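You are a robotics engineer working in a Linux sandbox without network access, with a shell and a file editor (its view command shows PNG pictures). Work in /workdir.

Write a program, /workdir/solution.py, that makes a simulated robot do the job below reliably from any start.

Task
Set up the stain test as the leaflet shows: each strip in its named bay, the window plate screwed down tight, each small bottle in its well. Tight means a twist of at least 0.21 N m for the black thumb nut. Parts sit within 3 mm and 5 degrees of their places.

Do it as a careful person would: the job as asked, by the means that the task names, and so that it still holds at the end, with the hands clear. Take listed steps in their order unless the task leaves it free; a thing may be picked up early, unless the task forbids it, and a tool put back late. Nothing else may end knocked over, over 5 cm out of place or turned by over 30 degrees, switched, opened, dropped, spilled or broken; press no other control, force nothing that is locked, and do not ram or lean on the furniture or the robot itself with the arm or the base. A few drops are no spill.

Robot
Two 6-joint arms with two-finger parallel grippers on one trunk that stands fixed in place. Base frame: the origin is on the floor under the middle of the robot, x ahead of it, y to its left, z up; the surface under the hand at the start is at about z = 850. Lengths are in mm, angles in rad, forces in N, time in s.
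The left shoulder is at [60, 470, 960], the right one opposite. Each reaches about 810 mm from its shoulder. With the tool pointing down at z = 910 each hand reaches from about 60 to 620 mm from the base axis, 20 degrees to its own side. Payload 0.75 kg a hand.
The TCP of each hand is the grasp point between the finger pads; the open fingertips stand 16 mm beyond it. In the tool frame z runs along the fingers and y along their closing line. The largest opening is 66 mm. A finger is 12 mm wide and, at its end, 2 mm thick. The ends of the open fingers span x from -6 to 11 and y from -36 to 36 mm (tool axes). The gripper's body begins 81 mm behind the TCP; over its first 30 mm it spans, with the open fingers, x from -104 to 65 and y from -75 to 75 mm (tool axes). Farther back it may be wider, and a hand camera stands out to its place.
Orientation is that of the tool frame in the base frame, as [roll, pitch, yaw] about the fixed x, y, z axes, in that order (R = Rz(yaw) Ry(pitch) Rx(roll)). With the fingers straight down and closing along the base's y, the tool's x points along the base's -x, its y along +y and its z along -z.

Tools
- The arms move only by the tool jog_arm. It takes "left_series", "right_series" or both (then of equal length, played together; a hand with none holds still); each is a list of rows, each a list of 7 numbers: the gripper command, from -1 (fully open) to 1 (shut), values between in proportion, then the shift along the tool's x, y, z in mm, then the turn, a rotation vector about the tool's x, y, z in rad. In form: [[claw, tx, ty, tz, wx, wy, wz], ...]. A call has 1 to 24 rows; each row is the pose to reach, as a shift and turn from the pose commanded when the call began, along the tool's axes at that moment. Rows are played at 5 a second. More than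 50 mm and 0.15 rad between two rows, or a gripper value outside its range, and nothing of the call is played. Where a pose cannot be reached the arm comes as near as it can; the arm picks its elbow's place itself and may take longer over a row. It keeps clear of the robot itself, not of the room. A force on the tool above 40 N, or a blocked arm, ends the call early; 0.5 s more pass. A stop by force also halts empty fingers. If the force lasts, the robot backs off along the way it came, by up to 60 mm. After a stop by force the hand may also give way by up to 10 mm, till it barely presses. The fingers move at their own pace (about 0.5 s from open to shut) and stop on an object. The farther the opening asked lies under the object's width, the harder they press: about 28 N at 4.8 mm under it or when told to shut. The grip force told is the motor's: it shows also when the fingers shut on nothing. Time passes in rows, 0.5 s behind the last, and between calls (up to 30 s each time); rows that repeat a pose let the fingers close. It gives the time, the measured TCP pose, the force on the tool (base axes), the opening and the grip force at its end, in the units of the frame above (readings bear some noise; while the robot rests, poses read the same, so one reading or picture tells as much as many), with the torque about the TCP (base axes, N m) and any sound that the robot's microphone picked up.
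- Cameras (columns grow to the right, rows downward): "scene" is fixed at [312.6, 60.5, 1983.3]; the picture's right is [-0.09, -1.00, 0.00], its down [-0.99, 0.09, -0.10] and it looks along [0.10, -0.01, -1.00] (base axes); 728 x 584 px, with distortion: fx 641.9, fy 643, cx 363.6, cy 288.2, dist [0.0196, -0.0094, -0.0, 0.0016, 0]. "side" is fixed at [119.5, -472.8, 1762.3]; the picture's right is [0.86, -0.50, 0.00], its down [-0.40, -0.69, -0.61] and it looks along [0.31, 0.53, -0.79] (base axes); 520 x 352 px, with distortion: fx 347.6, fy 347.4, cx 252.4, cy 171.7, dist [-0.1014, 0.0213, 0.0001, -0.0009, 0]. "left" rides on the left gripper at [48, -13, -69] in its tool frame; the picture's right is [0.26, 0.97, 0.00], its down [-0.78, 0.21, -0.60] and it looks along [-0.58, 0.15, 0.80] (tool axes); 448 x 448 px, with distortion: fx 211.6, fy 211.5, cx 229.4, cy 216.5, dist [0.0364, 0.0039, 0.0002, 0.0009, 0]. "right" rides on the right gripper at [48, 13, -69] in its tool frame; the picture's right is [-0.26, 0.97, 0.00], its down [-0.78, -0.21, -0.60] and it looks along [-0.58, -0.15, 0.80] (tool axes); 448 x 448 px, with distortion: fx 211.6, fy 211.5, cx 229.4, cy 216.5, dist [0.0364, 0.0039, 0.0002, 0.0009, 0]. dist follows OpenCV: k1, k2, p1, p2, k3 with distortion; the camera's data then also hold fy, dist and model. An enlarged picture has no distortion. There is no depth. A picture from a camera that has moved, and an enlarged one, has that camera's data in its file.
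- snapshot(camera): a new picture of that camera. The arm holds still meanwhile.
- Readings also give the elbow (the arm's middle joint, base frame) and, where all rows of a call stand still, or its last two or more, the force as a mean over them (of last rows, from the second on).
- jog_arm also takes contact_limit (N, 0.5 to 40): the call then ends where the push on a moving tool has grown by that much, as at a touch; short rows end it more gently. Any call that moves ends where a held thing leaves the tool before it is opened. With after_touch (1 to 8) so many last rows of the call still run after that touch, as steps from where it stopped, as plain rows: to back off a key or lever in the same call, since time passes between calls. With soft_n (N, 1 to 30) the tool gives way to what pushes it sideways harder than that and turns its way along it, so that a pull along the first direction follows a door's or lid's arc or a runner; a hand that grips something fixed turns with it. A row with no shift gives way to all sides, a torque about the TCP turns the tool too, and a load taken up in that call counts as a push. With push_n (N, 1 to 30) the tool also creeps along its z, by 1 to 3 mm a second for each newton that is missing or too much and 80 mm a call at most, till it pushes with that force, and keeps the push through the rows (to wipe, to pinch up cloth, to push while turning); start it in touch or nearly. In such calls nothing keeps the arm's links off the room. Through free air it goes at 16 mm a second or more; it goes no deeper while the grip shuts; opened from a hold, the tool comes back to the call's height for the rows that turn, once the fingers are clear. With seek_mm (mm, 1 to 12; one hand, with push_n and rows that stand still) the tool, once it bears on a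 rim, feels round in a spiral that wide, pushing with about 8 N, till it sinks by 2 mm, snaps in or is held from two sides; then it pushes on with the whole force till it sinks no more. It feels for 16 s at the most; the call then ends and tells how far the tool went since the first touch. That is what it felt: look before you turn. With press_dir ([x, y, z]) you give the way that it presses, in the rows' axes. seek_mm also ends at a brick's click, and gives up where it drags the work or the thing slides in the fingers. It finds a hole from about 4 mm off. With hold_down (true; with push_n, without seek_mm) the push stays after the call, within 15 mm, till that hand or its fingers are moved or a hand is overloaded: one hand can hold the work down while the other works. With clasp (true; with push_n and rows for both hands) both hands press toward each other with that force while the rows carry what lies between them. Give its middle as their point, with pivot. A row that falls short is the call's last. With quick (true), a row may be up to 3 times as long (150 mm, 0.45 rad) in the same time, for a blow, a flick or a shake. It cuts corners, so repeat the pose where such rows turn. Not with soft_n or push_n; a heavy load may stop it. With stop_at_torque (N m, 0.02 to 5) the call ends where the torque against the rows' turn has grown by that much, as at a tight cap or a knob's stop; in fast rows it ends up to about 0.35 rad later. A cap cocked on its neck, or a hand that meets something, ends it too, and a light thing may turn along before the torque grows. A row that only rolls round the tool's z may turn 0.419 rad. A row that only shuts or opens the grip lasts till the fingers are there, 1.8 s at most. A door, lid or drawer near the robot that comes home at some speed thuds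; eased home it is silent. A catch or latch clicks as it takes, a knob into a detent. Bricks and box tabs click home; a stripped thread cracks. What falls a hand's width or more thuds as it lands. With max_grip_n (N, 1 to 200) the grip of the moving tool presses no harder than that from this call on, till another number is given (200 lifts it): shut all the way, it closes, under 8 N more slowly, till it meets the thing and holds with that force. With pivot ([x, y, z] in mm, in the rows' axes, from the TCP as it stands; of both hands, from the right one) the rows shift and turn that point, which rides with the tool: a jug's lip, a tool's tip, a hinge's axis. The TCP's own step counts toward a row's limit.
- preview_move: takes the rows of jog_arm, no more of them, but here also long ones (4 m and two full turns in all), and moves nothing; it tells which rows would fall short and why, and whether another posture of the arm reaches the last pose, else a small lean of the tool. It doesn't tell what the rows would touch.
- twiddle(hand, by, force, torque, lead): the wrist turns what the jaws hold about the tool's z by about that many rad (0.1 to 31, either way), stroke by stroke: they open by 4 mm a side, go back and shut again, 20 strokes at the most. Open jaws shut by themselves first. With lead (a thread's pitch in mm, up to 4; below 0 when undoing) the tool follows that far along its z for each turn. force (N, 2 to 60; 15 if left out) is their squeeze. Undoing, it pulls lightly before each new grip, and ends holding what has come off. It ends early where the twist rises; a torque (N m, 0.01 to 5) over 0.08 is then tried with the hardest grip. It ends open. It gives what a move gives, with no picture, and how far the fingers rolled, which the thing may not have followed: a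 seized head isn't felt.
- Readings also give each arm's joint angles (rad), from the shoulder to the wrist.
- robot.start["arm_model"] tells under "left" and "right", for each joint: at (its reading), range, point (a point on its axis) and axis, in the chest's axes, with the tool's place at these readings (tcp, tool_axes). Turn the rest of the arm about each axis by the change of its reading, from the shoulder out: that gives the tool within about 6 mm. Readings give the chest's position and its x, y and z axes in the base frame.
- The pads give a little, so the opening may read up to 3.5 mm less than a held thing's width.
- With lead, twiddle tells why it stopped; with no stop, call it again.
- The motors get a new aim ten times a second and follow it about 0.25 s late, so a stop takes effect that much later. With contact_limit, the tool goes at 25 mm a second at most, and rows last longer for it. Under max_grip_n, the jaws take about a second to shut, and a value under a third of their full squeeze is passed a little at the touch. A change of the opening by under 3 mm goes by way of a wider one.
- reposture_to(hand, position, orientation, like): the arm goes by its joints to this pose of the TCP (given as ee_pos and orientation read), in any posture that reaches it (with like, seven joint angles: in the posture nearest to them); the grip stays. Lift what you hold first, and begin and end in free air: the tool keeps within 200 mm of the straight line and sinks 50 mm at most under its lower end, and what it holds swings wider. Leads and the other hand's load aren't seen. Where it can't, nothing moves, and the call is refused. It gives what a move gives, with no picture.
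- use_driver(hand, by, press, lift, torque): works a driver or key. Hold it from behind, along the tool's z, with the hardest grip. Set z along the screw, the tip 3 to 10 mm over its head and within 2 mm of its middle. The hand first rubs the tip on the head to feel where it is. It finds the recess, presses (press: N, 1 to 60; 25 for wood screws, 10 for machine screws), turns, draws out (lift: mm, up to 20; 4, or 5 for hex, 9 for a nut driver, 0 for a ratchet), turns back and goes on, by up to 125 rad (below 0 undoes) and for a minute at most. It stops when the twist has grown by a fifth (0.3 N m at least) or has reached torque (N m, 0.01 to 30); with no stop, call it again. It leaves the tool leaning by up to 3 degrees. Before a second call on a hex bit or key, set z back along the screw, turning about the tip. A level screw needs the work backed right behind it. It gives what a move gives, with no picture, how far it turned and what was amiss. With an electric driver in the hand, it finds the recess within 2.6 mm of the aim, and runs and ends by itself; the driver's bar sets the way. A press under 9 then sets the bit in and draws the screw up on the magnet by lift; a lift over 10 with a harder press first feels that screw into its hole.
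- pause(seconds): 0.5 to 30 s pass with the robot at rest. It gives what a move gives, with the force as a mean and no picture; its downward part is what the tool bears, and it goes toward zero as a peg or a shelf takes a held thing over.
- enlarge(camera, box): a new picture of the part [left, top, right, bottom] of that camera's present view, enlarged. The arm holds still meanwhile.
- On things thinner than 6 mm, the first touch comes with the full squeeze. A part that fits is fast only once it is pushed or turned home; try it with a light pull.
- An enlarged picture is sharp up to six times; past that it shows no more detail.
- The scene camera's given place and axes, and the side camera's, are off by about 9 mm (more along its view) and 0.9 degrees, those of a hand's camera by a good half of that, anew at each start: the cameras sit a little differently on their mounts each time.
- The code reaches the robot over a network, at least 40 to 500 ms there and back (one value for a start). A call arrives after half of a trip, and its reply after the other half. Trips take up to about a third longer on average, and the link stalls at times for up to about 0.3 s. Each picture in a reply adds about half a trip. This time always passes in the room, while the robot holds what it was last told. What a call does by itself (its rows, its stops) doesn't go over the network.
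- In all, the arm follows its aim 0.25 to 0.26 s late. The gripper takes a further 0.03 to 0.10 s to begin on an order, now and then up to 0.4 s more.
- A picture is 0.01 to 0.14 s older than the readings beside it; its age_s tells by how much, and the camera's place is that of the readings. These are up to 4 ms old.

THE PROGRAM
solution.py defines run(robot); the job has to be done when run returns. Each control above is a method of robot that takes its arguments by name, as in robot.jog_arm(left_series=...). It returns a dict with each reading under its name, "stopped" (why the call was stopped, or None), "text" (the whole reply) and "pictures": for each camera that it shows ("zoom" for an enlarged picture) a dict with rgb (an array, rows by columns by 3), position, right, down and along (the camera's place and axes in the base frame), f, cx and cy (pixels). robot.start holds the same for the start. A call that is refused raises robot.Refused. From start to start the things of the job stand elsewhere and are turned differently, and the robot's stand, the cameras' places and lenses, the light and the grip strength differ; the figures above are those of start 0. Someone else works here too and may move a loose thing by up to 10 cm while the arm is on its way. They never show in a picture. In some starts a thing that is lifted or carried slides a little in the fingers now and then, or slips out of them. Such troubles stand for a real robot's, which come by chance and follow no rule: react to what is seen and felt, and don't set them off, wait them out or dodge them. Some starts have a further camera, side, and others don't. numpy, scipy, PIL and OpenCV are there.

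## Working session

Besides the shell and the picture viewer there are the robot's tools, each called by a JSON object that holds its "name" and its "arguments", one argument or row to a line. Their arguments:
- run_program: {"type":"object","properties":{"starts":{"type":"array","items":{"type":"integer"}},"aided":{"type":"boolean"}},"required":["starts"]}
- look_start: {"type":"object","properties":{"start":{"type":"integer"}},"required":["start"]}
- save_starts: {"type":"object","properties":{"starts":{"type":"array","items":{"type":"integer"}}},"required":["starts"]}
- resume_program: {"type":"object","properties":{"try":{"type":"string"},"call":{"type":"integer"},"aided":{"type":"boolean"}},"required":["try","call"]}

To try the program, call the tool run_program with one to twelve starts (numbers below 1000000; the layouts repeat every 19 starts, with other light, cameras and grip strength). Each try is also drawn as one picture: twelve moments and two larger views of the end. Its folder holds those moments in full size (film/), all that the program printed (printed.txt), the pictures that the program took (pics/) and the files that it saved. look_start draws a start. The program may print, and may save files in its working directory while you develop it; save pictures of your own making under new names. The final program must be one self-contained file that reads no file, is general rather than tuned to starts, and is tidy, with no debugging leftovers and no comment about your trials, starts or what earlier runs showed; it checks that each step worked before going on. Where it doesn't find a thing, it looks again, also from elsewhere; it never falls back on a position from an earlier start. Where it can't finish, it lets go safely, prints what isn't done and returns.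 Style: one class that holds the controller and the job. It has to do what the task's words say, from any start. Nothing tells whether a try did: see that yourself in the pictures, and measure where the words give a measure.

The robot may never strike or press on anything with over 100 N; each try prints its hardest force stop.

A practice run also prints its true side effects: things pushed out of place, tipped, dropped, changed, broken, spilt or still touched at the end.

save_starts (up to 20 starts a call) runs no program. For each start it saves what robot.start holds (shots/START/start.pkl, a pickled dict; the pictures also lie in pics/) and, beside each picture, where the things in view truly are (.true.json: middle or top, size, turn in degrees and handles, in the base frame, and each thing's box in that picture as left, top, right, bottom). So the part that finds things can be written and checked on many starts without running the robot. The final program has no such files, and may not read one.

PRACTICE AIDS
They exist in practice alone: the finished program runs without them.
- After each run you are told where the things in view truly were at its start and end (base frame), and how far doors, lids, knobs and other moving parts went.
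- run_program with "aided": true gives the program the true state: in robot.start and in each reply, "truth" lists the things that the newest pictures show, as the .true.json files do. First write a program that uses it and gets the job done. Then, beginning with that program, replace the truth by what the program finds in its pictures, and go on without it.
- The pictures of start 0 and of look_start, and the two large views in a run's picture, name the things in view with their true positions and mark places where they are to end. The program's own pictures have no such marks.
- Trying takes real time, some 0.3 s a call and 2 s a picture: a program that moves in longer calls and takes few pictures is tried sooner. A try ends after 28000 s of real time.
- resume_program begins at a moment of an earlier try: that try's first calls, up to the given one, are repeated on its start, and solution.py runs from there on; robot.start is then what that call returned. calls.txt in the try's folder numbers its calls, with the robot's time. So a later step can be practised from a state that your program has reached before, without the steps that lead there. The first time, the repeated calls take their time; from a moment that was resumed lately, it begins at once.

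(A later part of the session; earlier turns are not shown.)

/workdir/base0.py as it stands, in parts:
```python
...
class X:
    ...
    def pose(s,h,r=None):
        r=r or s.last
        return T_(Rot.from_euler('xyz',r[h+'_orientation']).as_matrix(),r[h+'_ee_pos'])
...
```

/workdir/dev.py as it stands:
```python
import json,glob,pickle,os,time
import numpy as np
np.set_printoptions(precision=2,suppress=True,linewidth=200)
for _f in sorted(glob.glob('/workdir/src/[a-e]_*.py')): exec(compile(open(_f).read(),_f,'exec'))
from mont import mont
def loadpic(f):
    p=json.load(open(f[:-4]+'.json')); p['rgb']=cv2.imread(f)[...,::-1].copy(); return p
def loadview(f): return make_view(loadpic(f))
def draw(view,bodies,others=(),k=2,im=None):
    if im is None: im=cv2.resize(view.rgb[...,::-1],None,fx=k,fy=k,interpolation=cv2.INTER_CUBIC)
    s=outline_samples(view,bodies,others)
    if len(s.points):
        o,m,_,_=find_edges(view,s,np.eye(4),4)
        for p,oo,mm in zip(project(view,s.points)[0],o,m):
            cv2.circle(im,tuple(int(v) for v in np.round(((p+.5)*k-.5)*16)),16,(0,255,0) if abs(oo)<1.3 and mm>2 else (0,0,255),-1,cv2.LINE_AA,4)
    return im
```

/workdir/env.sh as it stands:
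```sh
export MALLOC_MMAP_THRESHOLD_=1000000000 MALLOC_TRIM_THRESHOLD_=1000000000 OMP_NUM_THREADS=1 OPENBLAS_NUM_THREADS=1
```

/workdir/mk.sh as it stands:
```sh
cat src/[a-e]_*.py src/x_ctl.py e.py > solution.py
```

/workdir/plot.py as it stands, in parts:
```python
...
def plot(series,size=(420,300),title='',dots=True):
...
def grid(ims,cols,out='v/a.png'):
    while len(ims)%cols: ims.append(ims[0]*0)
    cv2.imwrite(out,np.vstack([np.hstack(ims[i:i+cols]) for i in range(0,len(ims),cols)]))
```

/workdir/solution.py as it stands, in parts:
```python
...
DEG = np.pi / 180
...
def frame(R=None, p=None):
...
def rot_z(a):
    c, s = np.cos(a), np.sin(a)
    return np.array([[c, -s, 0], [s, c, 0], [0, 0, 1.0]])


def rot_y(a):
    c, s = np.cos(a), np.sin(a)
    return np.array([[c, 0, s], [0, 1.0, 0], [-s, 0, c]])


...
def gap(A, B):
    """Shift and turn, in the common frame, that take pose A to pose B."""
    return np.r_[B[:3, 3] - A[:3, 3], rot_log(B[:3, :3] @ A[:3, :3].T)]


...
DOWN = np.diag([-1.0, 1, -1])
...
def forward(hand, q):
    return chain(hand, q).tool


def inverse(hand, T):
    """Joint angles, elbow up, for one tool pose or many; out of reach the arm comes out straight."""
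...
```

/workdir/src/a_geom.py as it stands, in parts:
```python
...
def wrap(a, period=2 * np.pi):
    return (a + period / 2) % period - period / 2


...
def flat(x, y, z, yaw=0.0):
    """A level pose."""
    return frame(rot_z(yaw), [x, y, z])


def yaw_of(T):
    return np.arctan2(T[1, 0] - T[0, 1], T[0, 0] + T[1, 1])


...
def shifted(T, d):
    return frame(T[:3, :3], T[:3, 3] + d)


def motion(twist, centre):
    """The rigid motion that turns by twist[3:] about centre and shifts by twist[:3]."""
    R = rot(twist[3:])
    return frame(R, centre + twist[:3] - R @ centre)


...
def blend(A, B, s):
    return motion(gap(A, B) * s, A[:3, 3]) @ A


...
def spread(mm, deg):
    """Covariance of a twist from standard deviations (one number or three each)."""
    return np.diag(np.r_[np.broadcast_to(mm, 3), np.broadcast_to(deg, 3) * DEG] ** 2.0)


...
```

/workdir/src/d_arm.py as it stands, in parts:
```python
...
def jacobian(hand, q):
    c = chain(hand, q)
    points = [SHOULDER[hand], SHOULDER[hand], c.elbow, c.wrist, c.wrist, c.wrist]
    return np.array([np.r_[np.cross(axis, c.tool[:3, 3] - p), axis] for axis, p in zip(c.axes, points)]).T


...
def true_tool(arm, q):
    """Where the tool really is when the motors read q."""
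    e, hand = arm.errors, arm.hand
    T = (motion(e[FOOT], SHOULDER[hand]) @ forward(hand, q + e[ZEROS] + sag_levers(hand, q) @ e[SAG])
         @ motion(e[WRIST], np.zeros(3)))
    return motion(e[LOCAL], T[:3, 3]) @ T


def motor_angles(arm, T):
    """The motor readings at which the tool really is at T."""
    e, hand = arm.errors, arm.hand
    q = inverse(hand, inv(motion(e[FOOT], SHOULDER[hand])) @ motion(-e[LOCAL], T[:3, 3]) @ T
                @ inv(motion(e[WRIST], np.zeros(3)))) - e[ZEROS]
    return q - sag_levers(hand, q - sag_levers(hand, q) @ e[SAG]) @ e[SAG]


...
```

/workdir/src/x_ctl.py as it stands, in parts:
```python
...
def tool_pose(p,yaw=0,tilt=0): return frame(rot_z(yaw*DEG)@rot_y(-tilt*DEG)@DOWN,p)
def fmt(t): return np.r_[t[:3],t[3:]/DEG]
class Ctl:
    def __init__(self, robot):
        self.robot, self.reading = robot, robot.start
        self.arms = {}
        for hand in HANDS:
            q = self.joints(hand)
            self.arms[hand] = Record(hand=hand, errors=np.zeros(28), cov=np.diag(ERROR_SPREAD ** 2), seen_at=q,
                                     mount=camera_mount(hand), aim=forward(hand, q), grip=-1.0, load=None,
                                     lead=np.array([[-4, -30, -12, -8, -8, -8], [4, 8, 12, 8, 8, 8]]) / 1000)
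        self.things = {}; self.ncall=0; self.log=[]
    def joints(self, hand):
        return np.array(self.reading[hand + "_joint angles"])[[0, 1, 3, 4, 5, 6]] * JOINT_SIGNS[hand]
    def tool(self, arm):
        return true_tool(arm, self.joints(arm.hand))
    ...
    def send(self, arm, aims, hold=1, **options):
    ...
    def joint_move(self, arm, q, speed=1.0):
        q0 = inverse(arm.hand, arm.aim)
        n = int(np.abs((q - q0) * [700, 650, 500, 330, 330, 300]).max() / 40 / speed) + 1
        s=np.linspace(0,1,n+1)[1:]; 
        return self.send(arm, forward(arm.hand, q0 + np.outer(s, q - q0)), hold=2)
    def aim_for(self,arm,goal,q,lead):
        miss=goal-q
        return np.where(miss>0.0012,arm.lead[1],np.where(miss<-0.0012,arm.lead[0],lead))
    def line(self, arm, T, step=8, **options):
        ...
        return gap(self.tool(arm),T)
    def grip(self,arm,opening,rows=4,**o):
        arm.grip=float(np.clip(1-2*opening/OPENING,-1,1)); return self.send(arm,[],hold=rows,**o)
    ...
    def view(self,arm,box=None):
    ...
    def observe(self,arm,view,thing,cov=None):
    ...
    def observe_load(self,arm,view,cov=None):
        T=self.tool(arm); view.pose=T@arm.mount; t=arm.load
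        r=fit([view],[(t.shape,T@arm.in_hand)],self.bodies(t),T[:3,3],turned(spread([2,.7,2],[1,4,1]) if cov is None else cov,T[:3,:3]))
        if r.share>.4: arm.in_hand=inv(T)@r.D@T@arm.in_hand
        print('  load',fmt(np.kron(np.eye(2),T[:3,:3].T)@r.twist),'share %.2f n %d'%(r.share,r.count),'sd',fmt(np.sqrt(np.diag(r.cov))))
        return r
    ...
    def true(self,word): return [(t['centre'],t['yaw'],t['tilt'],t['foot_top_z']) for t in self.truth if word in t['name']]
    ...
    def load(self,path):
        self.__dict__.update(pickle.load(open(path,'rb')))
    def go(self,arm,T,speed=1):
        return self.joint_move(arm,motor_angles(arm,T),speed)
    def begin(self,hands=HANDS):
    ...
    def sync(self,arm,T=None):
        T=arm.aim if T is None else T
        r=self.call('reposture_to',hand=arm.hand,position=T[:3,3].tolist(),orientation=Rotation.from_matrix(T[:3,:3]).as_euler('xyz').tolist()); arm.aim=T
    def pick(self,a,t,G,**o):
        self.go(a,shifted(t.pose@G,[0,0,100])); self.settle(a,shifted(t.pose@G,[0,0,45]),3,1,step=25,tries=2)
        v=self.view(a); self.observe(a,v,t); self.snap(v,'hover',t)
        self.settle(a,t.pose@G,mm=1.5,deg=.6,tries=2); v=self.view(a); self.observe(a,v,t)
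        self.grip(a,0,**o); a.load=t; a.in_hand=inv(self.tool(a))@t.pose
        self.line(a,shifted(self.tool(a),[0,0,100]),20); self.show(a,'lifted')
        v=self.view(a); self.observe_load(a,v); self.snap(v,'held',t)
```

{"name": "run_program", "arguments": {
  "starts": [8,12],
  "aided": true
}}

```text
start 8: the program ran to its end; ended at 202 s after 177 calls; force stops 0; side effects: stain plastic is still touched; stain rack is still touched; picture: runs/008_start8/film.png
truly, at the start (base frame, mm): plastic test strip middle [498.0, 303.0, 862.0], turned -157.0 degrees; pine test strip middle [338.0, 350.0, 862.0], turned -12.0 degrees; composite test strip middle [289.0, 212.0, 862.0], turned 83.0 degrees; window plate middle [304.0, 20.0, 868.0], turned -92.0 degrees; small ketchup bottle middle [478.0, -285.0, 920.0], turned -122.0 degrees; small mustard bottle middle [379.0, -322.0, 920.0], turned 166.0 degrees; black thumb nut middle [331.0, -184.0, 859.0], turned 139.0 degrees; black thumb nut middle [390.0, -415.0, 859.0], turned 140.0 degrees; plate rest middle [304.0, 20.0, 857.0], turned -92.0 degrees; stain test plank middle [460.0, -10.0, 894.0], turned -90.0 degrees; stain test leaflet middle [670.0, 16.0, 983.0], turned -90.0 degrees
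truly, at the end (base frame, mm): plastic test strip middle [449.0, 76.0, 910.0], turned -89.0 degrees; pine test strip middle [338.0, 350.0, 862.0], turned -12.0 degrees; composite test strip middle [289.0, 212.0, 862.0], turned 83.0 degrees; window plate middle [304.0, 20.0, 868.0], turned -92.0 degrees; small ketchup bottle middle [478.0, -285.0, 920.0], turned -122.0 degrees; small mustard bottle middle [379.0, -322.0, 920.0], turned 166.0 degrees; black thumb nut middle [331.0, -184.0, 859.0], turned 139.0 degrees; black thumb nut middle [390.0, -415.0, 859.0], turned 140.0 degrees; stain test plank middle [457.0, -6.0, 894.0], turned -89.0 degrees; plate rest middle [304.0, 20.0, 857.0], turned -92.0 degrees; stain test leaflet middle [670.0, 16.0, 983.0], turned -90.0 degrees; trim offcut carton middle [540.0, 40.0, 495.0], turned -87.0 degrees
5] share 0.90 n 123 sd [0.25 0.12 0.25 0.11 0.22 0.1 ]
  load [ 0.86  0.02 -1.08  0.07 -4.22 -0.03] share 0.46 n 29 sd [0.2  0.22 0.21 0.93 0.4  0.31]
[0, 1.5, 0] 12 [-2.01  2.83  8.81 -0.38] [-2.17  3.38  1.15 -0.27  0.4  -0.5 ] [14.0, -12.2, 12.1] ([458.0, 69.0, 909.0], -91.0, 0)
[0, 1.5, 0] 18 [-2.01  2.83  8.81 -0.38] [-2.05  3.16  0.31 -0.5   0.21 -0.64] [12.6, -11.1, 15.8] ([458.0, 69.0, 909.0], -91.0, 0)
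[0, 1.5, 0] 24 [-2.01  2.83  8.81 -0.38] [-1.5   2.8   0.92 -0.97 -0.36 -0.5 ] [13.5, -11.3, 18.9] ([458.0, 69.0, 910.0], -91.0, 0)
  see plank [-0.41 -0.17  0.51 -0.05  0.06  0.03] share 0.86 n 110 sd [0.26 0.14 0.29 0.13 0.23 0.11]
  load [ 0.51  0.   -3.9   0.25  0.2   0.15] share 0.53 n 34 sd [0.25 0.14 0.23 0.83 0.39 0.19]
[-3, 0, 0] 12 [-2.31  2.14  3.99  0.5 ] [-1.8   2.09  3.48  0.25 -0.28  0.42] [10.5, -6.2, 25.4] ([458.0, 67.0, 909.0], -90.0, 1)
[-3, 0, 0] 18 [-2.31  2.14  3.99  0.5 ] [-1.27  2.09  3.77  0.04 -0.64  0.5 ] [11.6, -5.7, 30.3] ([458.0, 68.0, 909.0], -90.0, 1)
[-3, 0, 0] 24 [-2.31  2.14  3.99  0.5 ] [-1.29  2.65  3.28  0.04 -0.79  0.56] [9.7, -6.3, 36.0] ([458.0, 68.0, 909.0], -90.0, 1)
  see plank [-0.33  0.22 -0.27 -0.01 -0.03 -0.03] share 0.84 n 52 sd [0.25 0.12 0.34 0.14 0.2  0.11]
  load [-0.03 -0.07 -0.58 -0.23  0.57  0.13] share 0.64 n 47 sd [0.08 0.11 0.28 0.86 0.37 0.16]
[0, -3, 0] 12 [-2.08  1.06  4.24  0.  ] [-1.65  0.81  5.05  0.03 -0.23 -0.08] [8.1, -6.9, 20.9] ([457.0, 67.0, 910.0], -90.0, 1)
[0, -3, 0] 18 [-2.08  1.06  4.24  0.  ] [-1.48  0.61  5.14 -0.18 -0.43 -0.04] [-16.0, 14.6, 14.5] ([457.0, 67.0, 910.0], -90.0, 0)
[0, -3, 0] 24 [-2.08  1.06  4.24  0.  ] [-1.43  0.55  4.54 -0.18 -0.43 -0.04] [4.7, -2.8, 26.9] ([457.0, 67.0, 910.0], -90.0, 0)
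  see plank [ 0.57  0.53  0.05  0.08 -0.08 -0.01] share 0.87 n 69 sd [0.24 0.12 0.31 0.13 0.19 0.1 ]
  load [-0.1   0.06 -0.47  0.02 -0.56 -0.08] share 0.57 n 43 sd [0.07 0.14 0.25 0.78 0.48 0.2 ]
[0, 0, 2] 12 [-1.37  1.01  6.4   2.  ] [-0.25  1.81  5.13 -0.31 -0.42  2.07] [14.7, -13.1, 14.6] ([459.0, 68.0, 910.0], -88.0, 0)
[0, 0, 2] 18 [-1.37  1.01  6.4   2.  ] [-0.16  1.68  4.95 -0.49 -0.58  2.  ] [6.9, -6.1, 15.6] ([459.0, 68.0, 910.0], -88.0, 0)
[0, 0, 2] 24 [-1.37  1.01  6.4   2.  ] [ 0.4   1.65  5.4  -0.81 -1.06  2.1 ] [10.3, -8.9, 21.8] ([459.0, 68.0, 910.0], -88.0, 1)
  see plank [-0.69  0.09  0.01  0.02 -0.03 -0.09] share 0.08 n 5 sd [0.24 0.44 0.6  0.19 0.23 0.15]
  load [ 2.71  0.    0.32  0.37 -1.63  0.1 ] share 0.63 n 46 sd [0.12 0.1  0.29 0.95 0.35 0.16]

start 12: the program ran to its end; ended at 223 s after 174 calls; force stops 0; side effects: stain plastic is still touched; picture: runs/008_start12/film.png
truly, at the start (base frame, mm): plastic test strip middle [317.0, 462.0, 862.0], turned -77.0 degrees; pine test strip middle [558.0, 422.0, 862.0], turned -105.0 degrees; composite test strip middle [319.0, 331.0, 862.0], turned -78.0 degrees; window plate middle [310.0, -19.0, 868.0], turned -92.0 degrees; small ketchup bottle middle [322.0, -210.0, 920.0], turned 148.0 degrees; small mustard bottle middle [378.0, -329.0, 920.0], turned 96.0 degrees; black thumb nut middle [424.0, -258.0, 859.0], turned -75.0 degrees; black thumb nut middle [291.0, -297.0, 859.0], turned -50.0 degrees; plate rest middle [310.0, -19.0, 857.0], turned -92.0 degrees; stain test plank middle [460.0, 40.0, 894.0], turned -90.0 degrees; stain test leaflet middle [653.0, 13.0, 983.0], turned -92.0 degrees
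truly, at the end (base frame, mm): plastic test strip middle [462.0, 115.0, 936.0], turned -88.0 degrees; pine test strip middle [558.0, 422.0, 862.0], turned -105.0 degrees; composite test strip middle [319.0, 331.0, 862.0], turned -78.0 degrees; window plate middle [310.0, -19.0, 868.0], turned -92.0 degrees; small ketchup bottle middle [322.0, -210.0, 920.0], turned 148.0 degrees; small mustard bottle middle [378.0, -329.0, 920.0], turned 96.0 degrees; black thumb nut middle [424.0, -258.0, 859.0], turned -75.0 degrees; black thumb nut middle [291.0, -297.0, 859.0], turned -50.0 degrees; stain test plank middle [460.0, 40.0, 894.0], turned -90.0 degrees; stain test leaflet middle [653.0, 13.0, 983.0], turned -92.0 degrees; plate rest middle [310.0, -19.0, 857.0], turned -92.0 degrees
re 0.86 n 225 sd [0.23 0.14 0.26 0.11 0.22 0.08]
  load [ 0.35 -0.09 -1.7  -0.06 -1.21 -0.28] share 0.52 n 42 sd [0.23 0.24 0.38 0.96 0.58 0.31]
[0, 1.5, 0] 12 [-0.13  0.09 13.39  0.02] [-1.25  1.11  5.86 -0.52 -0.2   0.02] [15.9, -15.6, 2.1] ([459.0, 116.0, 910.0], -90.0, 2)
[0, 1.5, 0] 18 [-0.13  0.09 13.39  0.02] [-0.46  0.4   4.7  -0.94 -0.67  0.01] [14.7, -12.9, 4.2] ([459.0, 116.0, 909.0], -90.0, 1)
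[0, 1.5, 0] 24 [-0.13  0.09 13.39  0.02] [ 0.09 -0.1   1.39 -1.24 -1.01 -0.28] [12.5, -11.1, 2.0] ([459.0, 115.0, 905.0], -90.0, 1)
  see plank [ 0.72  0.05 -0.03  0.   -0.05  0.03] share 0.86 n 223 sd [0.21 0.14 0.25 0.11 0.2  0.08]
  load [ 0.11 -0.04  0.34 -0.02 -0.54 -0.14] share 0.44 n 31 sd [0.29 0.23 0.54 0.97 0.85 0.33]
[-3, 0, 0] 12 [-2.77  0.37 12.66  0.18] [ 0.05 -0.61  4.25 -0.32 -0.48  0.01] [2.9, -3.6, 4.1] ([461.0, 115.0, 909.0], -90.0, 2)
[-3, 0, 0] 18 [-2.77  0.37 12.66  0.18] [ 0.18 -1.02  0.53 -0.44 -0.53 -0.04] [1.9, -1.2, 4.5] ([461.0, 114.0, 906.0], -90.0, 2)
[-3, 0, 0] 24 [-2.77  0.37 12.66  0.18] [ 0.34 -1.15 -2.42 -0.55 -0.66 -0.04] [8.4, -7.8, 16.1] ([461.0, 114.0, 903.0], -90.0, 0)
  see plank [-0.47 -0.24  0.45 -0.    0.03 -0.01] share 0.82 n 183 sd [0.21 0.13 0.25 0.11 0.19 0.08]
  load [-0.04  0.12 -0.3  -0.02  0.34  0.09] share 0.46 n 32 sd [0.27 0.23 0.53 0.97 0.84 0.31]
[0, -3, 0] 12 [ 0.01 -2.99 12.86  0.02] [ 0.95 -3.8   4.45 -0.5  -0.13  0.02] [3.9, -4.2, 7.7] ([461.0, 110.0, 910.0], -90.0, 0)
[0, -3, 0] 18 [ 0.01 -2.99 12.86  0.02] [ 1.85 -4.61  3.6  -0.73 -0.39  0.02] [9.3, -7.0, 18.2] ([461.0, 110.0, 909.0], -90.0, 1)
[0, -3, 0] 24 [ 0.01 -2.99 12.86  0.02] [ 2.15 -4.88  3.81 -1.07 -0.77  0.13] [7.0, -4.2, 20.3] ([461.0, 110.0, 909.0], -90.0, 1)
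  see plank [ 0.15  0.87 -0.85  0.11  0.04  0.05] share 0.85 n 239 sd [0.19 0.15 0.25 0.1  0.19 0.08]
  load [ 0.13 -0.06 -0.9  -0.02 -0.32  0.1 ] share 0.35 n 21 sd [0.27 0.45 1.05 0.98 0.99 0.4 ]
[0, 0, 2] 12 [-1.79  0.08 10.53  2.05] [-0.06 -0.02  6.03 -0.55 -0.08  2.04] [15.9, -14.7, 1.8] ([460.0, 116.0, 910.0], -88.0, 1)
[0, 0, 2] 18 [-1.79  0.08 10.53  2.05] [ 1.03 -0.39  4.41 -0.82 -0.53  2.02] [14.0, -13.1, 4.9] ([461.0, 115.0, 910.0], -88.0, 1)
[0, 0, 2] 24 [-1.79  0.08 10.53  2.05] [ 0.86 -0.25  4.11 -1.2  -0.95  1.9 ] [13.1, -12.4, 6.6] ([461.0, 116.0, 909.0], -88.0, 1)
  see plank [ 0.23 -0.49  0.19 -0.06 -0.03 -0.02] share 0.86 n 224 sd [0.21 0.14 0.25 0.11 0.19 0.08]
  load [ 0.16  0.06 -0.62 -0.05 -0.75  0.05] share 0.52 n 42 sd [0.29 0.22 0.54 0.97 0.83 0.29]
```

```bash
cd /workdir && grep '^\[0, 0, 0\|^\[1.5' runs/008_start*/printed.txt | cut -d: -f2; rm -f v/a.png; python3 - <<'E'
from plot import *
np.set_printoptions(precision=1,suppress=True,linewidth=200)
A=[np.loadtxt(f'runs/008_start{s}/id.txt') for s in(8,12)]
grid([plot([(a[a[:,0]==j,2+j],a[a[:,0]==j,8+j]) for a in A],title=f'joint {j}: q vs cmd') for j in (0,2,3,4,5)]+[plot([(np.arange(len(A[1])),A[1][:,8+j]) for j in range(6)],dots=False)],3)
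for a in A:
  for j in (0,2,3,4,5): print(j,a[a[:,0]==j,8:14].std(0))
E
```

```text
[0, 0, 0] 12 [ 0.4  -0.15 11.93  0.05] [-0.53 -0.76  2.27 -0.28 -0.7  -0.01] [16.0, -13.9, 0.6] ([460.0, 115.0, 906.0], -90.0, 2)
[0, 0, 0] 18 [ 0.4  -0.15 11.93  0.05] [-0.36 -0.93  1.88 -0.64 -1.08  0.08] [14.9, -11.9, 3.9] ([460.0, 115.0, 905.0], -90.0, 2)
[0, 0, 0] 24 [ 0.4  -0.15 11.93  0.05] [-0.68 -0.65 -0.31 -0.72 -1.16  0.07] [11.9, -9.9, 6.3] ([459.0, 114.0, 904.0], -90.0, 1)
[1.5, 0, 0] 12 [-1.05  2.82  7.91  0.09] [-0.2   3.25  3.96  0.56  0.63  0.04] [8.0, -8.8, 17.9] ([460.0, 118.0, 909.0], -90.0, 1)
[1.5, 0, 0] 18 [-1.05  2.82  7.91  0.09] [0.41 2.68 2.31 0.25 0.29 0.01] [6.5, -6.6, 22.8] ([460.0, 117.0, 909.0], -90.0, 2)
[1.5, 0, 0] 24 [-1.05  2.82  7.91  0.09] [ 0.77  2.34  1.9  -0.13 -0.13 -0.07] [4.5, -6.0, 24.7] ([461.0, 117.0, 908.0], -90.0, 2)
[0, 0, 0] 12 [-0.16  0.98 17.33 -0.01] [-1.16  1.99  5.02 -0.29 -0.04 -0.35] [7.9, -7.8, -1.4] ([459.0, 66.0, 910.0], -91.0, 2)
[0, 0, 0] 18 [-0.16  0.98 17.33 -0.01] [-0.64  0.55  3.25 -0.86 -0.37 -0.4 ] [20.2, -19.6, 2.9] ([459.0, 65.0, 908.0], -91.0, 2)
[0, 0, 0] 24 [-0.16  0.98 17.33 -0.01] [-0.07  0.01  0.1  -1.1  -0.61 -0.32] [17.5, -15.6, 1.6] ([460.0, 65.0, 905.0], -90.0, 1)
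[1.5, 0, 0] 12 [ 3.44 -0.06 12.62 -0.25] [ 3.8  -0.38  1.47 -0.07 -0.4  -0.62] [11.9, -11.3, 8.8] ([463.0, 65.0, 907.0], -91.0, 4)
[1.5, 0, 0] 18 [ 3.44 -0.06 12.62 -0.25] [ 4.07 -0.66  1.92 -0.5  -0.85 -0.61] [13.6, -13.1, 13.8] ([463.0, 65.0, 907.0], -91.0, 4)
[1.5, 0, 0] 24 [ 3.44 -0.06 12.62 -0.25] [ 4.33 -0.61  1.77 -0.86 -1.3  -0.59] [13.3, -13.2, 16.1] ([463.0, 65.0, 907.0], -91.0, 4)
0 [7.6 7.1 8.9 1.  5.3 2.3]
2 [ 1.   2.  12.9  1.   6.3  1. ]
3 [0.5 1.5 5.7 6.  3.6 0. ]
4 [0.  0.9 7.4 1.6 7.1 0. ]
5 [0.5 0.9 8.5 1.5 5.9 7.7]
0 [7.8 0.5 6.1 1.5 2.7 1.4]
2 [0.4 0.9 7.7 0.7 4.6 0. ]
3 [0.4 0.4 3.8 8.5 3.8 0.9]
4 [0.  0.8 4.5 2.8 8.8 0.7]
5 [0.4 0.  2.  0.  2.  7.8]
```

View /workdir/v/a.png

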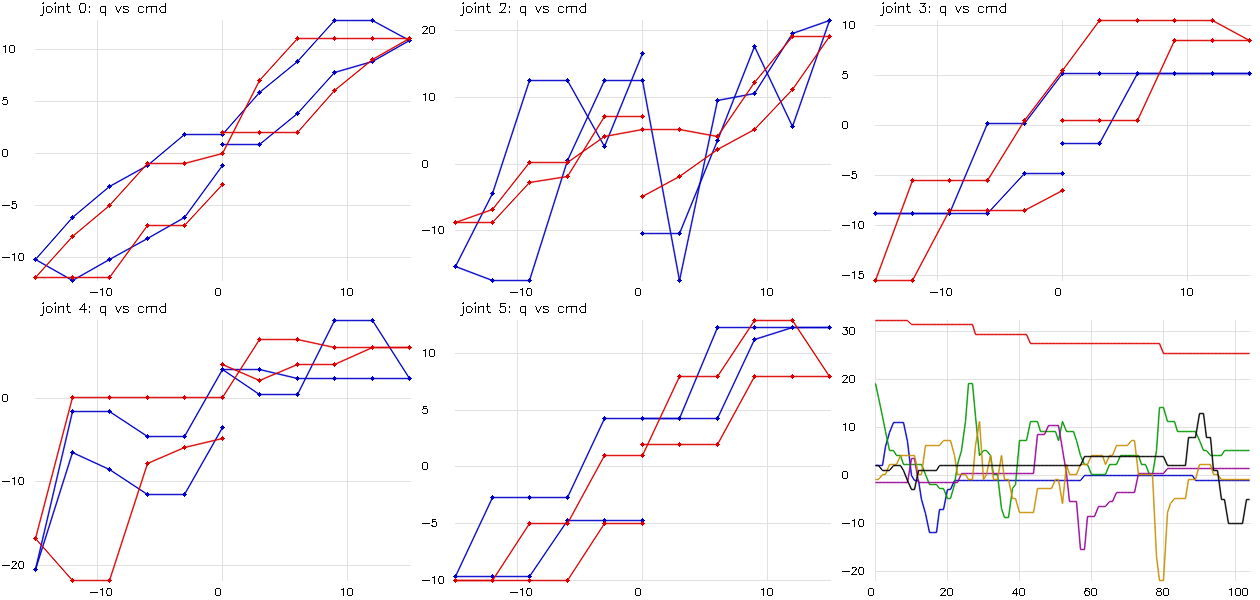

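```bash
cd /workdir
rm -f v/a.png; . ./env.sh; python3 - <<'E'
from dev import *
from plot import *
ims=[]
for f,q0 in (('007_start8',inverse('left',frame(rot_y(-10*DEG)@DOWN,[440,130,1010]))),('008_start8',None),('008_start12',None)):
    a=np.loadtxt(f'runs/{f}/id.txt')
    if q0 is None: q0=inverse('left',pickle.load(open(f'runs/{f}/over.pkl','rb'))['arms']['left'].aim)
    E=np.array([gap(forward('left',q0+r[2:8]/1000),forward('left',q0+r[8:14]/1000)) for r in a])
    Rz=rot_z(q0[0]);E=np.c_[E[:,:3]@Rz,E[:,3:]@Rz/DEG];print(q0,E.mean(0),E.std(0));n=np.arange(len(E))
    ims+=[plot([(n,E[:,j]-E[:,j].mean()) for j in range(3)],title='radial(b) tang(r) z(g)',dots=False),plot([(n,E[:,j]-E[:,j].mean()) for j in range(3,6)],title='deg',dots=False)]
grid(ims[::2]+ims[1::2],3)
E
```

```text
[-0.78  0.45  1.11  0.12  1.46 -0.78] [  0.17  -0.64 -13.31  -0.11   1.66  -0.08] [1.16 1.46 9.64 0.14 1.28 0.17]
[-0.76  0.86  0.51 -0.08  1.75 -0.78] [ -1.12   0.56 -21.88  -0.02   2.44  -0.11] [0.45 1.02 3.84 0.13 0.37 0.17]
[-0.72  0.64  0.96 -0.03  1.5  -0.73] [ -1.41  -0.31 -16.69  -0.01   1.92  -0.13] [0.82 0.91 1.57 0.15 0.26 0.15]
```

View /workdir/v/a.png

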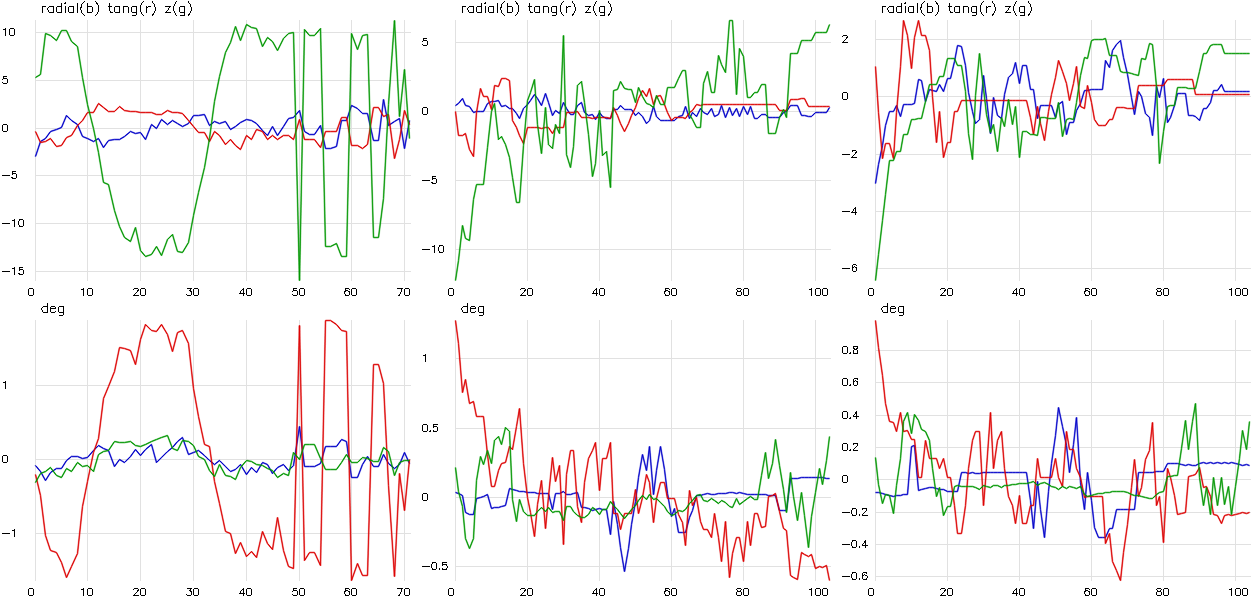

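```bash
cd /workdir && python3 - <<'E'
s=open('src/x_ctl.py').read()
a=s.index("    def aim_for(");b=s.index("    def grip(")
s=s[:a]+'''    def line(self, arm, *poses, step=8, force=None, free=False, **options):
        q = self.joints(arm.hand); last = q
        lead, aims, start = inverse(arm.hand, arm.aim) - q, [], self.tool(arm)
        if force is not None: lead = arm.bias + BAND * [0, 1, 0, 0, 0, 0]
        for T in poses:
            d = gap(start, T); n = int(max(norm(d[:3]), 200 * norm(d[3:])) / step) + 1
            for i in range(n):
                goal = motor_angles(arm, blend(start, T, (i + 1) / n))
                moved = np.abs(goal - last) > SLACK
                lead = np.where(moved, arm.bias + BAND * np.sign(goal - last), lead)
                last = np.where(moved, goal, last)
                extra = 0
                if force is not None:
                    lead[1] = arm.bias[1] + BAND[1]; last = goal
                    extra = jacobian(arm.hand, goal)[:3].T @ force / STIFFNESS
                aims.append(forward(arm.hand, last + lead + extra))
            start = T
        reply = self.send(arm, aims, **options)
        if free: self.learn(arm, lead, last - q)
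        return reply
    def learn(self, arm, lead, wanted, gain=0.7):
        actual = inverse(arm.hand, arm.aim) - self.joints(arm.hand)
        at_edge = np.abs(lead - arm.bias) > 0.95 * BAND
        arm.bias += gain * np.where(at_edge & (np.abs(wanted) > 0), actual - lead, 0)
        arm.bias = np.clip(arm.bias, actual - 1.3 * BAND - .002, actual + 1.3 * BAND + .002)
    def trim(self, arm, T, tol=(0.5, 2.0, 1.0, 0.25), tries=5, verbose=False):
        scale = np.array([tol[0], tol[0], tol[1], tol[2] * DEG, tol[2] * DEG, tol[3] * DEG])
        for i in range(tries + 1):
            q, miss = self.joints(arm.hand), gap(self.tool(arm), T)
            if verbose: print('   trim', fmt(miss), 'lead', (1000 * (inverse(arm.hand, arm.aim) - q)).round(), (arm.bias*1000).round())
            if (np.abs(miss) < scale).all() or i == tries: break
            J = jacobian(arm.hand, q) / scale[:, None]
            change = np.linalg.solve(J.T @ J + np.diag(1 / EASE ** 2), J.T @ (miss / scale))
            moved = np.abs(change) > SLACK
            aim = inverse(arm.hand, arm.aim); lead = arm.bias + BAND * np.sign(change)
            self.send(arm, [forward(arm.hand, np.where(moved, q + change + lead, aim))], hold=1)
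            self.learn(arm, lead, change * moved)
        return miss,i
    def settle(self,arm,T,mm=1,deg=.5,tries=3,verbose=False,step=8):
        self.line(arm,T,step=step,free=True)
        return self.trim(arm,T,(mm,max(mm,1.5),max(deg,1),deg),tries,verbose)
    def raised(self,arm,T,h):
        q=motor_angles(arm,T); q[1]+=h/jacobian(arm.hand,q)[2,1]; return true_tool(arm,q)
'''+s[b:]
s=s.replace("lead=np.array([[-4, -30, -12, -8, -8, -8], [4, 8, 12, 8, 8, 8]]) / 1000","bias=np.array([0, -22, -4, 0, 0, 0]) / 1000")
s=s.replace("class Ctl:","""BAND=np.array([2.5,19,5,1.5,1.5,1])/1000; SLACK=np.array([.8,2.5,3,1.5,1.5,2])/1000; EASE=np.array([10,6,8,15,15,20])/1000
STIFFNESS=np.array([80,100,220,12,35,10])*1000.
class Ctl:""")
s=s.replace("return self.joint_move(arm,motor_angles(arm,T),speed)","q=motor_angles(arm,T); return self.joint_move(arm,q+arm.bias+BAND*np.sign(q-self.joints(arm.hand)),speed)")
open('src/x_ctl.py','w').write(s)
E
cat > e.py <<'E'
def run(robot):
    c=Ctl(robot); c.begin(['left']); a=c.arms['left']; P=c.things['plank']; t=c.things['plastic']; c.sync(a)
    yaw=wrap(yaw_of(t.pose),np.pi)
    if abs(wrap(yaw_of(t.pose)-yaw))>1: t.pose=t.pose@flat(0,0,0,np.pi)
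    c.pick(a,t,tool_pose([0,0,25],0,12))
    bay=flat(0,75,41); rng=np.random.default_rng(1)
    c.go(a,shifted(P.pose@bay@inv(a.in_hand),[0,0,70])); out=open('out.txt','w')
    for k in range(12):
        c.settle(a,shifted(P.pose@bay@inv(a.in_hand),[0,0,25]),2,.5,tries=1)
        v=c.view(a); c.observe(a,v,P,spread([.5,.5,.01],[.01,.01,.2])); c.observe_load(a,v)
        goal=P.pose@bay; G=goal@flat(*rng.normal(0,.4,2),0,rng.normal(0,.15*DEG)); H=inv(a.in_hand)
        miss=lambda: fmt(gap(goal,c.tool(a)@a.in_hand)).round(1)
        if k%2==0:
            T=c.raised(a,G@H,10); c.line(a,T,free=True); m,n=c.trim(a,T,verbose=True)
            c.line(a,G@H,force=[0,0,-1.5],step=3); m1=miss(); z1=c.true('plastic')[0][0][2]
            c.line(a,*[G@flat(r*np.cos(s),r*np.sin(s),0,np.sin(s*1.7)*.012)@H for s,r in zip(np.arange(19)*1.05,np.r_[np.linspace(1.5,4.5,18),0])],force=[0,0,-2],step=20)
        else:
            corner=np.array([50,25,0.]); tip=motion(np.r_[0,0,0,-4*DEG,2*DEG,0],corner)
            T=c.raised(a,G@flat(-2.5,-2.5,1)@tip@H,10); c.line(a,T,free=True); m,n=c.trim(a,T,(1,2,1,.4),verbose=True)
            c.line(a,G@flat(-2.5,-2.5,1)@tip@H,force=[0,0,-1.5],step=3); m1=miss(); z1=c.true('plastic')[0][0][2]
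            c.line(a,G@flat(4,4,1)@tip@H,G@flat(4,4,0)@H,G@flat(1,1,0)@H,force=[0,0,-2],step=1.5)
        m2=miss(); z2=c.true('plastic')[0][0][2]
        c.line(a,G@H,force=[0,0,-5],step=1.5,hold=3)
        print('corner' if k%2 else 'direct',n,m1,z1,m2,z2,miss(),c.true('plastic')[0][:3],c.true('plank')[0][:2],file=out)
        c.line(a,shifted(c.tool(a),[0,0,25]),step=4)
    out.close()
E
sh mk.sh
```

```text
(no output)
```

{"name": "run_program", "arguments": {
  "starts": [8,12,0],
  "aided": true
}}

```text
start 8: the program crashed; ended at 28 s after 16 calls; force stops 0; side effects: stain plastic is still touched; picture: runs/009_start8/film.png
truly, at the start (base frame, mm): plastic test strip middle [498.0, 303.0, 862.0], turned -157.0 degrees; pine test strip middle [338.0, 350.0, 862.0], turned -12.0 degrees; composite test strip middle [289.0, 212.0, 862.0], turned 83.0 degrees; window plate middle [304.0, 20.0, 868.0], turned -92.0 degrees; small ketchup bottle middle [478.0, -285.0, 920.0], turned -122.0 degrees; small mustard bottle middle [379.0, -322.0, 920.0], turned 166.0 degrees; black thumb nut middle [331.0, -184.0, 859.0], turned 139.0 degrees; black thumb nut middle [390.0, -415.0, 859.0], turned 140.0 degrees; plate rest middle [304.0, 20.0, 857.0], turned -92.0 degrees; stain test plank middle [460.0, -10.0, 894.0], turned -90.0 degrees; stain test leaflet middle [670.0, 16.0, 983.0], turned -90.0 degrees
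truly, at the end (base frame, mm): plastic test strip middle [497.0, 303.0, 862.0], turned -157.0 degrees; pine test strip middle [338.0, 350.0, 862.0], turned -12.0 degrees; composite test strip middle [289.0, 212.0, 862.0], turned 83.0 degrees; window plate middle [304.0, 20.0, 868.0], turned -92.0 degrees; small ketchup bottle middle [478.0, -285.0, 920.0], turned -122.0 degrees; small mustard bottle middle [379.0, -322.0, 920.0], turned 166.0 degrees; black thumb nut middle [331.0, -184.0, 859.0], turned 139.0 degrees; black thumb nut middle [390.0, -415.0, 859.0], turned 140.0 degrees; stain test plank middle [460.0, -10.0, 894.0], turned -90.0 degrees; stain test leaflet middle [670.0, 16.0, 983.0], turned -90.0 degrees; plate rest middle [304.0, 20.0, 857.0], turned -92.0 degrees
mount left [ 3.71 -1.   -3.8   0.24 -0.06 -0.19] 0.98
mount right [-2.65 -0.5   4.27  0.41 -0.14 -0.44] 0.98
  see plank [-18.43   0.86  -5.13  -1.48   4.51   0.73] share 1.00 n 509 sd [0.48 0.34 0.74 0.35 0.5  0.18]
  see plank [ 6.01  0.54  3.07 -0.65 -0.35  0.64] share 0.94 n 407 sd [0.42 0.18 0.37 0.16 0.32 0.14]
  see plank [ 1.32 -0.88  1.73 -0.06 -0.35  0.09] share 0.95 n 317 sd [0.44 0.13 0.4  0.17 0.35 0.14]
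  see plastic [ 1.55  0.09  0.04 -0.3  -0.1   0.17] share 0.99 n 101 sd [0.22 0.12 0.28 0.41 0.58 0.18]
  see plastic [ 0.13  0.6  -0.3  -0.29  0.17 -0.06] share 0.98 n 97 sd [0.15 0.08 0.15 0.22 0.47 0.13]
Traceback (most recent call last):
  File "solution.py", line 798, in run
    c.pick(a,t,tool_pose([0,0,25],0,12))
    ~~~~~~^^^^^^^^^^^^^^^^^^^^^^^^^^^^^^
  File "solution.py", line 792, in pick
    self.line(a,shifted(self.tool(a),[0,0,100]),20); self.show(a,'lifted')
    ~~~~~~~~~^^^^^^^^^^^^^^^^^^^^^^^^^^^^^^^^^^^^^^
  File "solution.py", line 658, in line
    d = gap(start, T); n = int(max(norm(d[:3]), 200 * norm(d[3:])) / step) + 1
  File "solution.py", line 90, in gap
    return np.r_[B[:3, 3] - A[:3, 3], rot_log(B[:3, :3] @ A[:3, :3].T)]
                 ~^^^^^^^
TypeError: 'int' object is not subscriptable

start 12: the program crashed; ended at 33 s after 17 calls; force stops 0; side effects: stain plastic is still touched; picture: runs/009_start12/film.png
truly, at the start (base frame, mm): plastic test strip middle [317.0, 462.0, 862.0], turned -77.0 degrees; pine test strip middle [558.0, 422.0, 862.0], turned -105.0 degrees; composite test strip middle [319.0, 331.0, 862.0], turned -78.0 degrees; window plate middle [310.0, -19.0, 868.0], turned -92.0 degrees; small ketchup bottle middle [322.0, -210.0, 920.0], turned 148.0 degrees; small mustard bottle middle [378.0, -329.0, 920.0], turned 96.0 degrees; black thumb nut middle [424.0, -258.0, 859.0], turned -75.0 degrees; black thumb nut middle [291.0, -297.0, 859.0], turned -50.0 degrees; plate rest middle [310.0, -19.0, 857.0], turned -92.0 degrees; stain test plank middle [460.0, 40.0, 894.0], turned -90.0 degrees; stain test leaflet middle [653.0, 13.0, 983.0], turned -92.0 degrees
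truly, at the end (base frame, mm): plastic test strip middle [317.0, 462.0, 862.0], turned -77.0 degrees; pine test strip middle [558.0, 422.0, 862.0], turned -105.0 degrees; composite test strip middle [319.0, 331.0, 862.0], turned -78.0 degrees; window plate middle [310.0, -19.0, 868.0], turned -92.0 degrees; small ketchup bottle middle [322.0, -210.0, 920.0], turned 148.0 degrees; small mustard bottle middle [378.0, -329.0, 920.0], turned 96.0 degrees; black thumb nut middle [424.0, -258.0, 859.0], turned -75.0 degrees; black thumb nut middle [291.0, -297.0, 859.0], turned -50.0 degrees; plate rest middle [310.0, -19.0, 857.0], turned -92.0 degrees; stain test plank middle [460.0, 40.0, 894.0], turned -90.0 degrees
mount left [-5.99 -6.66  5.54  0.21  0.17  0.13] 0.92
mount right [-1.28  0.71 -1.07 -0.25  0.01 -0.4 ] 0.86
  see plank [-6.73 -3.69  1.74 -1.07  1.37  0.22] share 1.00 n 525 sd [0.51 0.38 0.65 0.32 0.51 0.19]
  see plank [ 2.37  1.57  0.77 -0.03 -0.27  0.34] share 0.94 n 435 sd [0.42 0.18 0.39 0.16 0.33 0.14]
  see plank [-0.55 -1.87  0.35 -0.14 -0.07 -0.05] share 0.95 n 373 sd [0.42 0.14 0.41 0.17 0.34 0.13]
  see plastic [-0.57  0.59 -0.32  0.19 -0.3  -0.04] share 0.98 n 103 sd [0.15 0.22 0.33 0.6  0.42 0.19]
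  see plastic [ 0.55  0.17 -0.17 -0.08 -0.01 -0.05] share 0.90 n 93 sd [0.12 0.16 0.17 0.48 0.22 0.14]
Traceback (most recent call last):
  File "solution.py", line 798, in run
    c.pick(a,t,tool_pose([0,0,25],0,12))
    ~~~~~~^^^^^^^^^^^^^^^^^^^^^^^^^^^^^^
  File "solution.py", line 792, in pick
    self.line(a,shifted(self.tool(a),[0,0,100]),20); self.show(a,'lifted')
    ~~~~~~~~~^^^^^^^^^^^^^^^^^^^^^^^^^^^^^^^^^^^^^^
  File "solution.py", line 658, in line
    d = gap(start, T); n = int(max(norm(d[:3]), 200 * norm(d[3:])) / step) + 1
  File "solution.py", line 90, in gap
    return np.r_[B[:3, 3] - A[:3, 3], rot_log(B[:3, :3] @ A[:3, :3].T)]
                 ~^^^^^^^
TypeError: 'int' object is not subscriptable

start 0: the program crashed; ended at 30 s after 18 calls; force stops 0; side effects: stain plastic is still touched; picture: runs/009_start0/film.png
truly, at the start (base frame, mm): plastic test strip middle [580.0, 422.0, 862.0], turned -124.0 degrees; pine test strip middle [407.0, 451.0, 862.0], turned -84.0 degrees; composite test strip middle [389.0, 341.0, 862.0], turned 129.0 degrees; window plate middle [342.0, 65.0, 868.0], turned -83.0 degrees; small ketchup bottle middle [468.0, -279.0, 920.0], turned -46.0 degrees; small mustard bottle middle [354.0, -303.0, 920.0], turned -33.0 degrees; black thumb nut middle [388.0, -165.0, 859.0], turned 173.0 degrees; black thumb nut middle [632.0, -309.0, 859.0], turned -60.0 degrees; plate rest middle [342.0, 65.0, 857.0], turned -83.0 degrees; stain test plank middle [510.0, 40.0, 894.0], turned -90.0 degrees
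truly, at the end (base frame, mm): plastic test strip middle [580.0, 422.0, 863.0], turned -124.0 degrees; pine test strip middle [407.0, 451.0, 862.0], turned -84.0 degrees; composite test strip middle [389.0, 341.0, 862.0], turned 129.0 degrees; window plate middle [342.0, 65.0, 868.0], turned -83.0 degrees; small ketchup bottle middle [468.0, -279.0, 920.0], turned -46.0 degrees; small mustard bottle middle [354.0, -303.0, 920.0], turned -33.0 degrees; black thumb nut middle [388.0, -165.0, 859.0], turned 173.0 degrees; black thumb nut middle [632.0, -309.0, 859.0], turned -60.0 degrees; stain test leaflet middle [711.0, 94.0, 983.0], turned -92.0 degrees; stain test plank middle [510.0, 40.0, 894.0], turned -90.0 degrees; plate rest middle [342.0, 65.0, 857.0], turned -83.0 degrees
mount left [ 1.62 -8.84 -6.13 -0.02  0.1   0.05] 0.98
mount right [ 6.18 -2.38 -2.52  0.02 -0.26 -0.62] 0.67
  see plank [ 6.36 -0.19  4.64 -0.46 -0.62  1.53] share 0.99 n 483 sd [0.55 0.38 0.89 0.41 0.47 0.22]
  see plank [-0.59  0.73 -0.67  0.09 -0.11  0.17] share 0.93 n 438 sd [0.41 0.17 0.34 0.14 0.32 0.13]
  see plank [-1.42 -1.76 -0.26 -0.12  0.03 -0.05] share 0.97 n 361 sd [0.44 0.13 0.44 0.17 0.34 0.14]
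  see plastic [-0.79  0.19 -1.1  -0.15 -0.16 -0.24] share 0.98 n 95 sd [0.16 0.18 0.26 0.52 0.43 0.17]
  see plastic [-0.64 -0.29 -0.22  0.08  0.09 -0.02] share 0.90 n 90 sd [0.1  0.11 0.12 0.38 0.31 0.12]
Traceback (most recent call last):
  File "solution.py", line 798, in run
    c.pick(a,t,tool_pose([0,0,25],0,12))
    ~~~~~~^^^^^^^^^^^^^^^^^^^^^^^^^^^^^^
  File "solution.py", line 792, in pick
    self.line(a,shifted(self.tool(a),[0,0,100]),20); self.show(a,'lifted')
    ~~~~~~~~~^^^^^^^^^^^^^^^^^^^^^^^^^^^^^^^^^^^^^^
  File "solution.py", line 658, in line
    d = gap(start, T); n = int(max(norm(d[:3]), 200 * norm(d[3:])) / step) + 1
  File "solution.py", line 90, in gap
    return np.r_[B[:3, 3] - A[:3, 3], rot_log(B[:3, :3] @ A[:3, :3].T)]
                 ~^^^^^^^
TypeError: 'int' object is not subscriptable
```

```bash
cd /workdir && cat runs/009_*/out.txt
```

```text
cat: 'runs/009_*/out.txt': No such file or directory
```

```bash
cd /workdir && sed -i 's/\[0,0,100\]),20)/[0,0,100]),step=20)/' src/x_ctl.py && cat > src/z_wrap.py <<'E'

_run=run
def run(robot):
    import contextlib,traceback
    with open('log.txt','w',buffering=1) as f, contextlib.redirect_stdout(f):
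        try: return _run(robot)
        except Exception: err=traceback.format_exc(); print(err)
    print('\n'.join(err.split('\n')[-7:]))
E
echo 'cat src/[a-e]_*.py src/x_ctl.py e.py src/z_wrap.py > solution.py' > mk.sh; sh mk.sh
```

```text
(no output)
```

{"name": "run_program", "arguments": {
  "starts": [8,0],
  "aided": true
}}

```text
start 8: the program ran to its end; ended at 221 s after 132 calls; force stops 0; side effects: stain plastic is still touched; picture: runs/010_start8/film.png
truly, at the start (base frame, mm): plastic test strip middle [498.0, 303.0, 862.0], turned -157.0 degrees; pine test strip middle [338.0, 350.0, 862.0], turned -12.0 degrees; composite test strip middle [289.0, 212.0, 862.0], turned 83.0 degrees; window plate middle [304.0, 20.0, 868.0], turned -92.0 degrees; small ketchup bottle middle [478.0, -285.0, 920.0], turned -122.0 degrees; small mustard bottle middle [379.0, -322.0, 920.0], turned 166.0 degrees; black thumb nut middle [331.0, -184.0, 859.0], turned 139.0 degrees; black thumb nut middle [390.0, -415.0, 859.0], turned 140.0 degrees; plate rest middle [304.0, 20.0, 857.0], turned -92.0 degrees; stain test plank middle [460.0, -10.0, 894.0], turned -90.0 degrees; stain test leaflet middle [670.0, 16.0, 983.0], turned -90.0 degrees
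truly, at the end (base frame, mm): plastic test strip middle [460.0, 67.0, 911.0], turned -90.0 degrees; pine test strip middle [338.0, 350.0, 862.0], turned -12.0 degrees; composite test strip middle [289.0, 212.0, 862.0], turned 83.0 degrees; window plate middle [304.0, 20.0, 868.0], turned -92.0 degrees; small ketchup bottle middle [478.0, -285.0, 920.0], turned -122.0 degrees; small mustard bottle middle [379.0, -322.0, 920.0], turned 166.0 degrees; black thumb nut middle [331.0, -184.0, 859.0], turned 139.0 degrees; black thumb nut middle [390.0, -415.0, 859.0], turned 140.0 degrees; stain test plank middle [460.0, -10.0, 894.0], turned -90.0 degrees; plate rest middle [304.0, 20.0, 857.0], turned -92.0 degrees; stain test leaflet middle [670.0, 16.0, 983.0], turned -90.0 degrees; trim offcut carton middle [540.0, 40.0, 495.0], turned -87.0 degrees

start 0: the program ran to its end; ended at 210 s after 128 calls; force stops 0; side effects: stain plastic is still touched; picture: runs/010_start0/film.png
truly, at the start (base frame, mm): plastic test strip middle [580.0, 422.0, 862.0], turned -124.0 degrees; pine test strip middle [407.0, 451.0, 862.0], turned -84.0 degrees; composite test strip middle [389.0, 341.0, 862.0], turned 129.0 degrees; window plate middle [342.0, 65.0, 868.0], turned -83.0 degrees; small ketchup bottle middle [468.0, -279.0, 920.0], turned -46.0 degrees; small mustard bottle middle [354.0, -303.0, 920.0], turned -33.0 degrees; black thumb nut middle [388.0, -165.0, 859.0], turned 173.0 degrees; black thumb nut middle [632.0, -309.0, 859.0], turned -60.0 degrees; plate rest middle [342.0, 65.0, 857.0], turned -83.0 degrees; stain test plank middle [510.0, 40.0, 894.0], turned -90.0 degrees
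truly, at the end (base frame, mm): plastic test strip middle [509.0, 116.0, 928.0], turned -91.0 degrees; pine test strip middle [407.0, 451.0, 862.0], turned -84.0 degrees; composite test strip middle [389.0, 341.0, 862.0], turned 129.0 degrees; window plate middle [342.0, 65.0, 868.0], turned -83.0 degrees; small ketchup bottle middle [468.0, -279.0, 920.0], turned -46.0 degrees; small mustard bottle middle [354.0, -303.0, 920.0], turned -33.0 degrees; black thumb nut middle [388.0, -165.0, 859.0], turned 173.0 degrees; black thumb nut middle [632.0, -309.0, 859.0], turned -60.0 degrees; stain test plank middle [510.0, 40.0, 894.0], turned -90.0 degrees; plate rest middle [342.0, 65.0, 857.0], turned -83.0 degrees; stain test leaflet middle [711.0, 94.0, 983.0], turned -92.0 degrees
```

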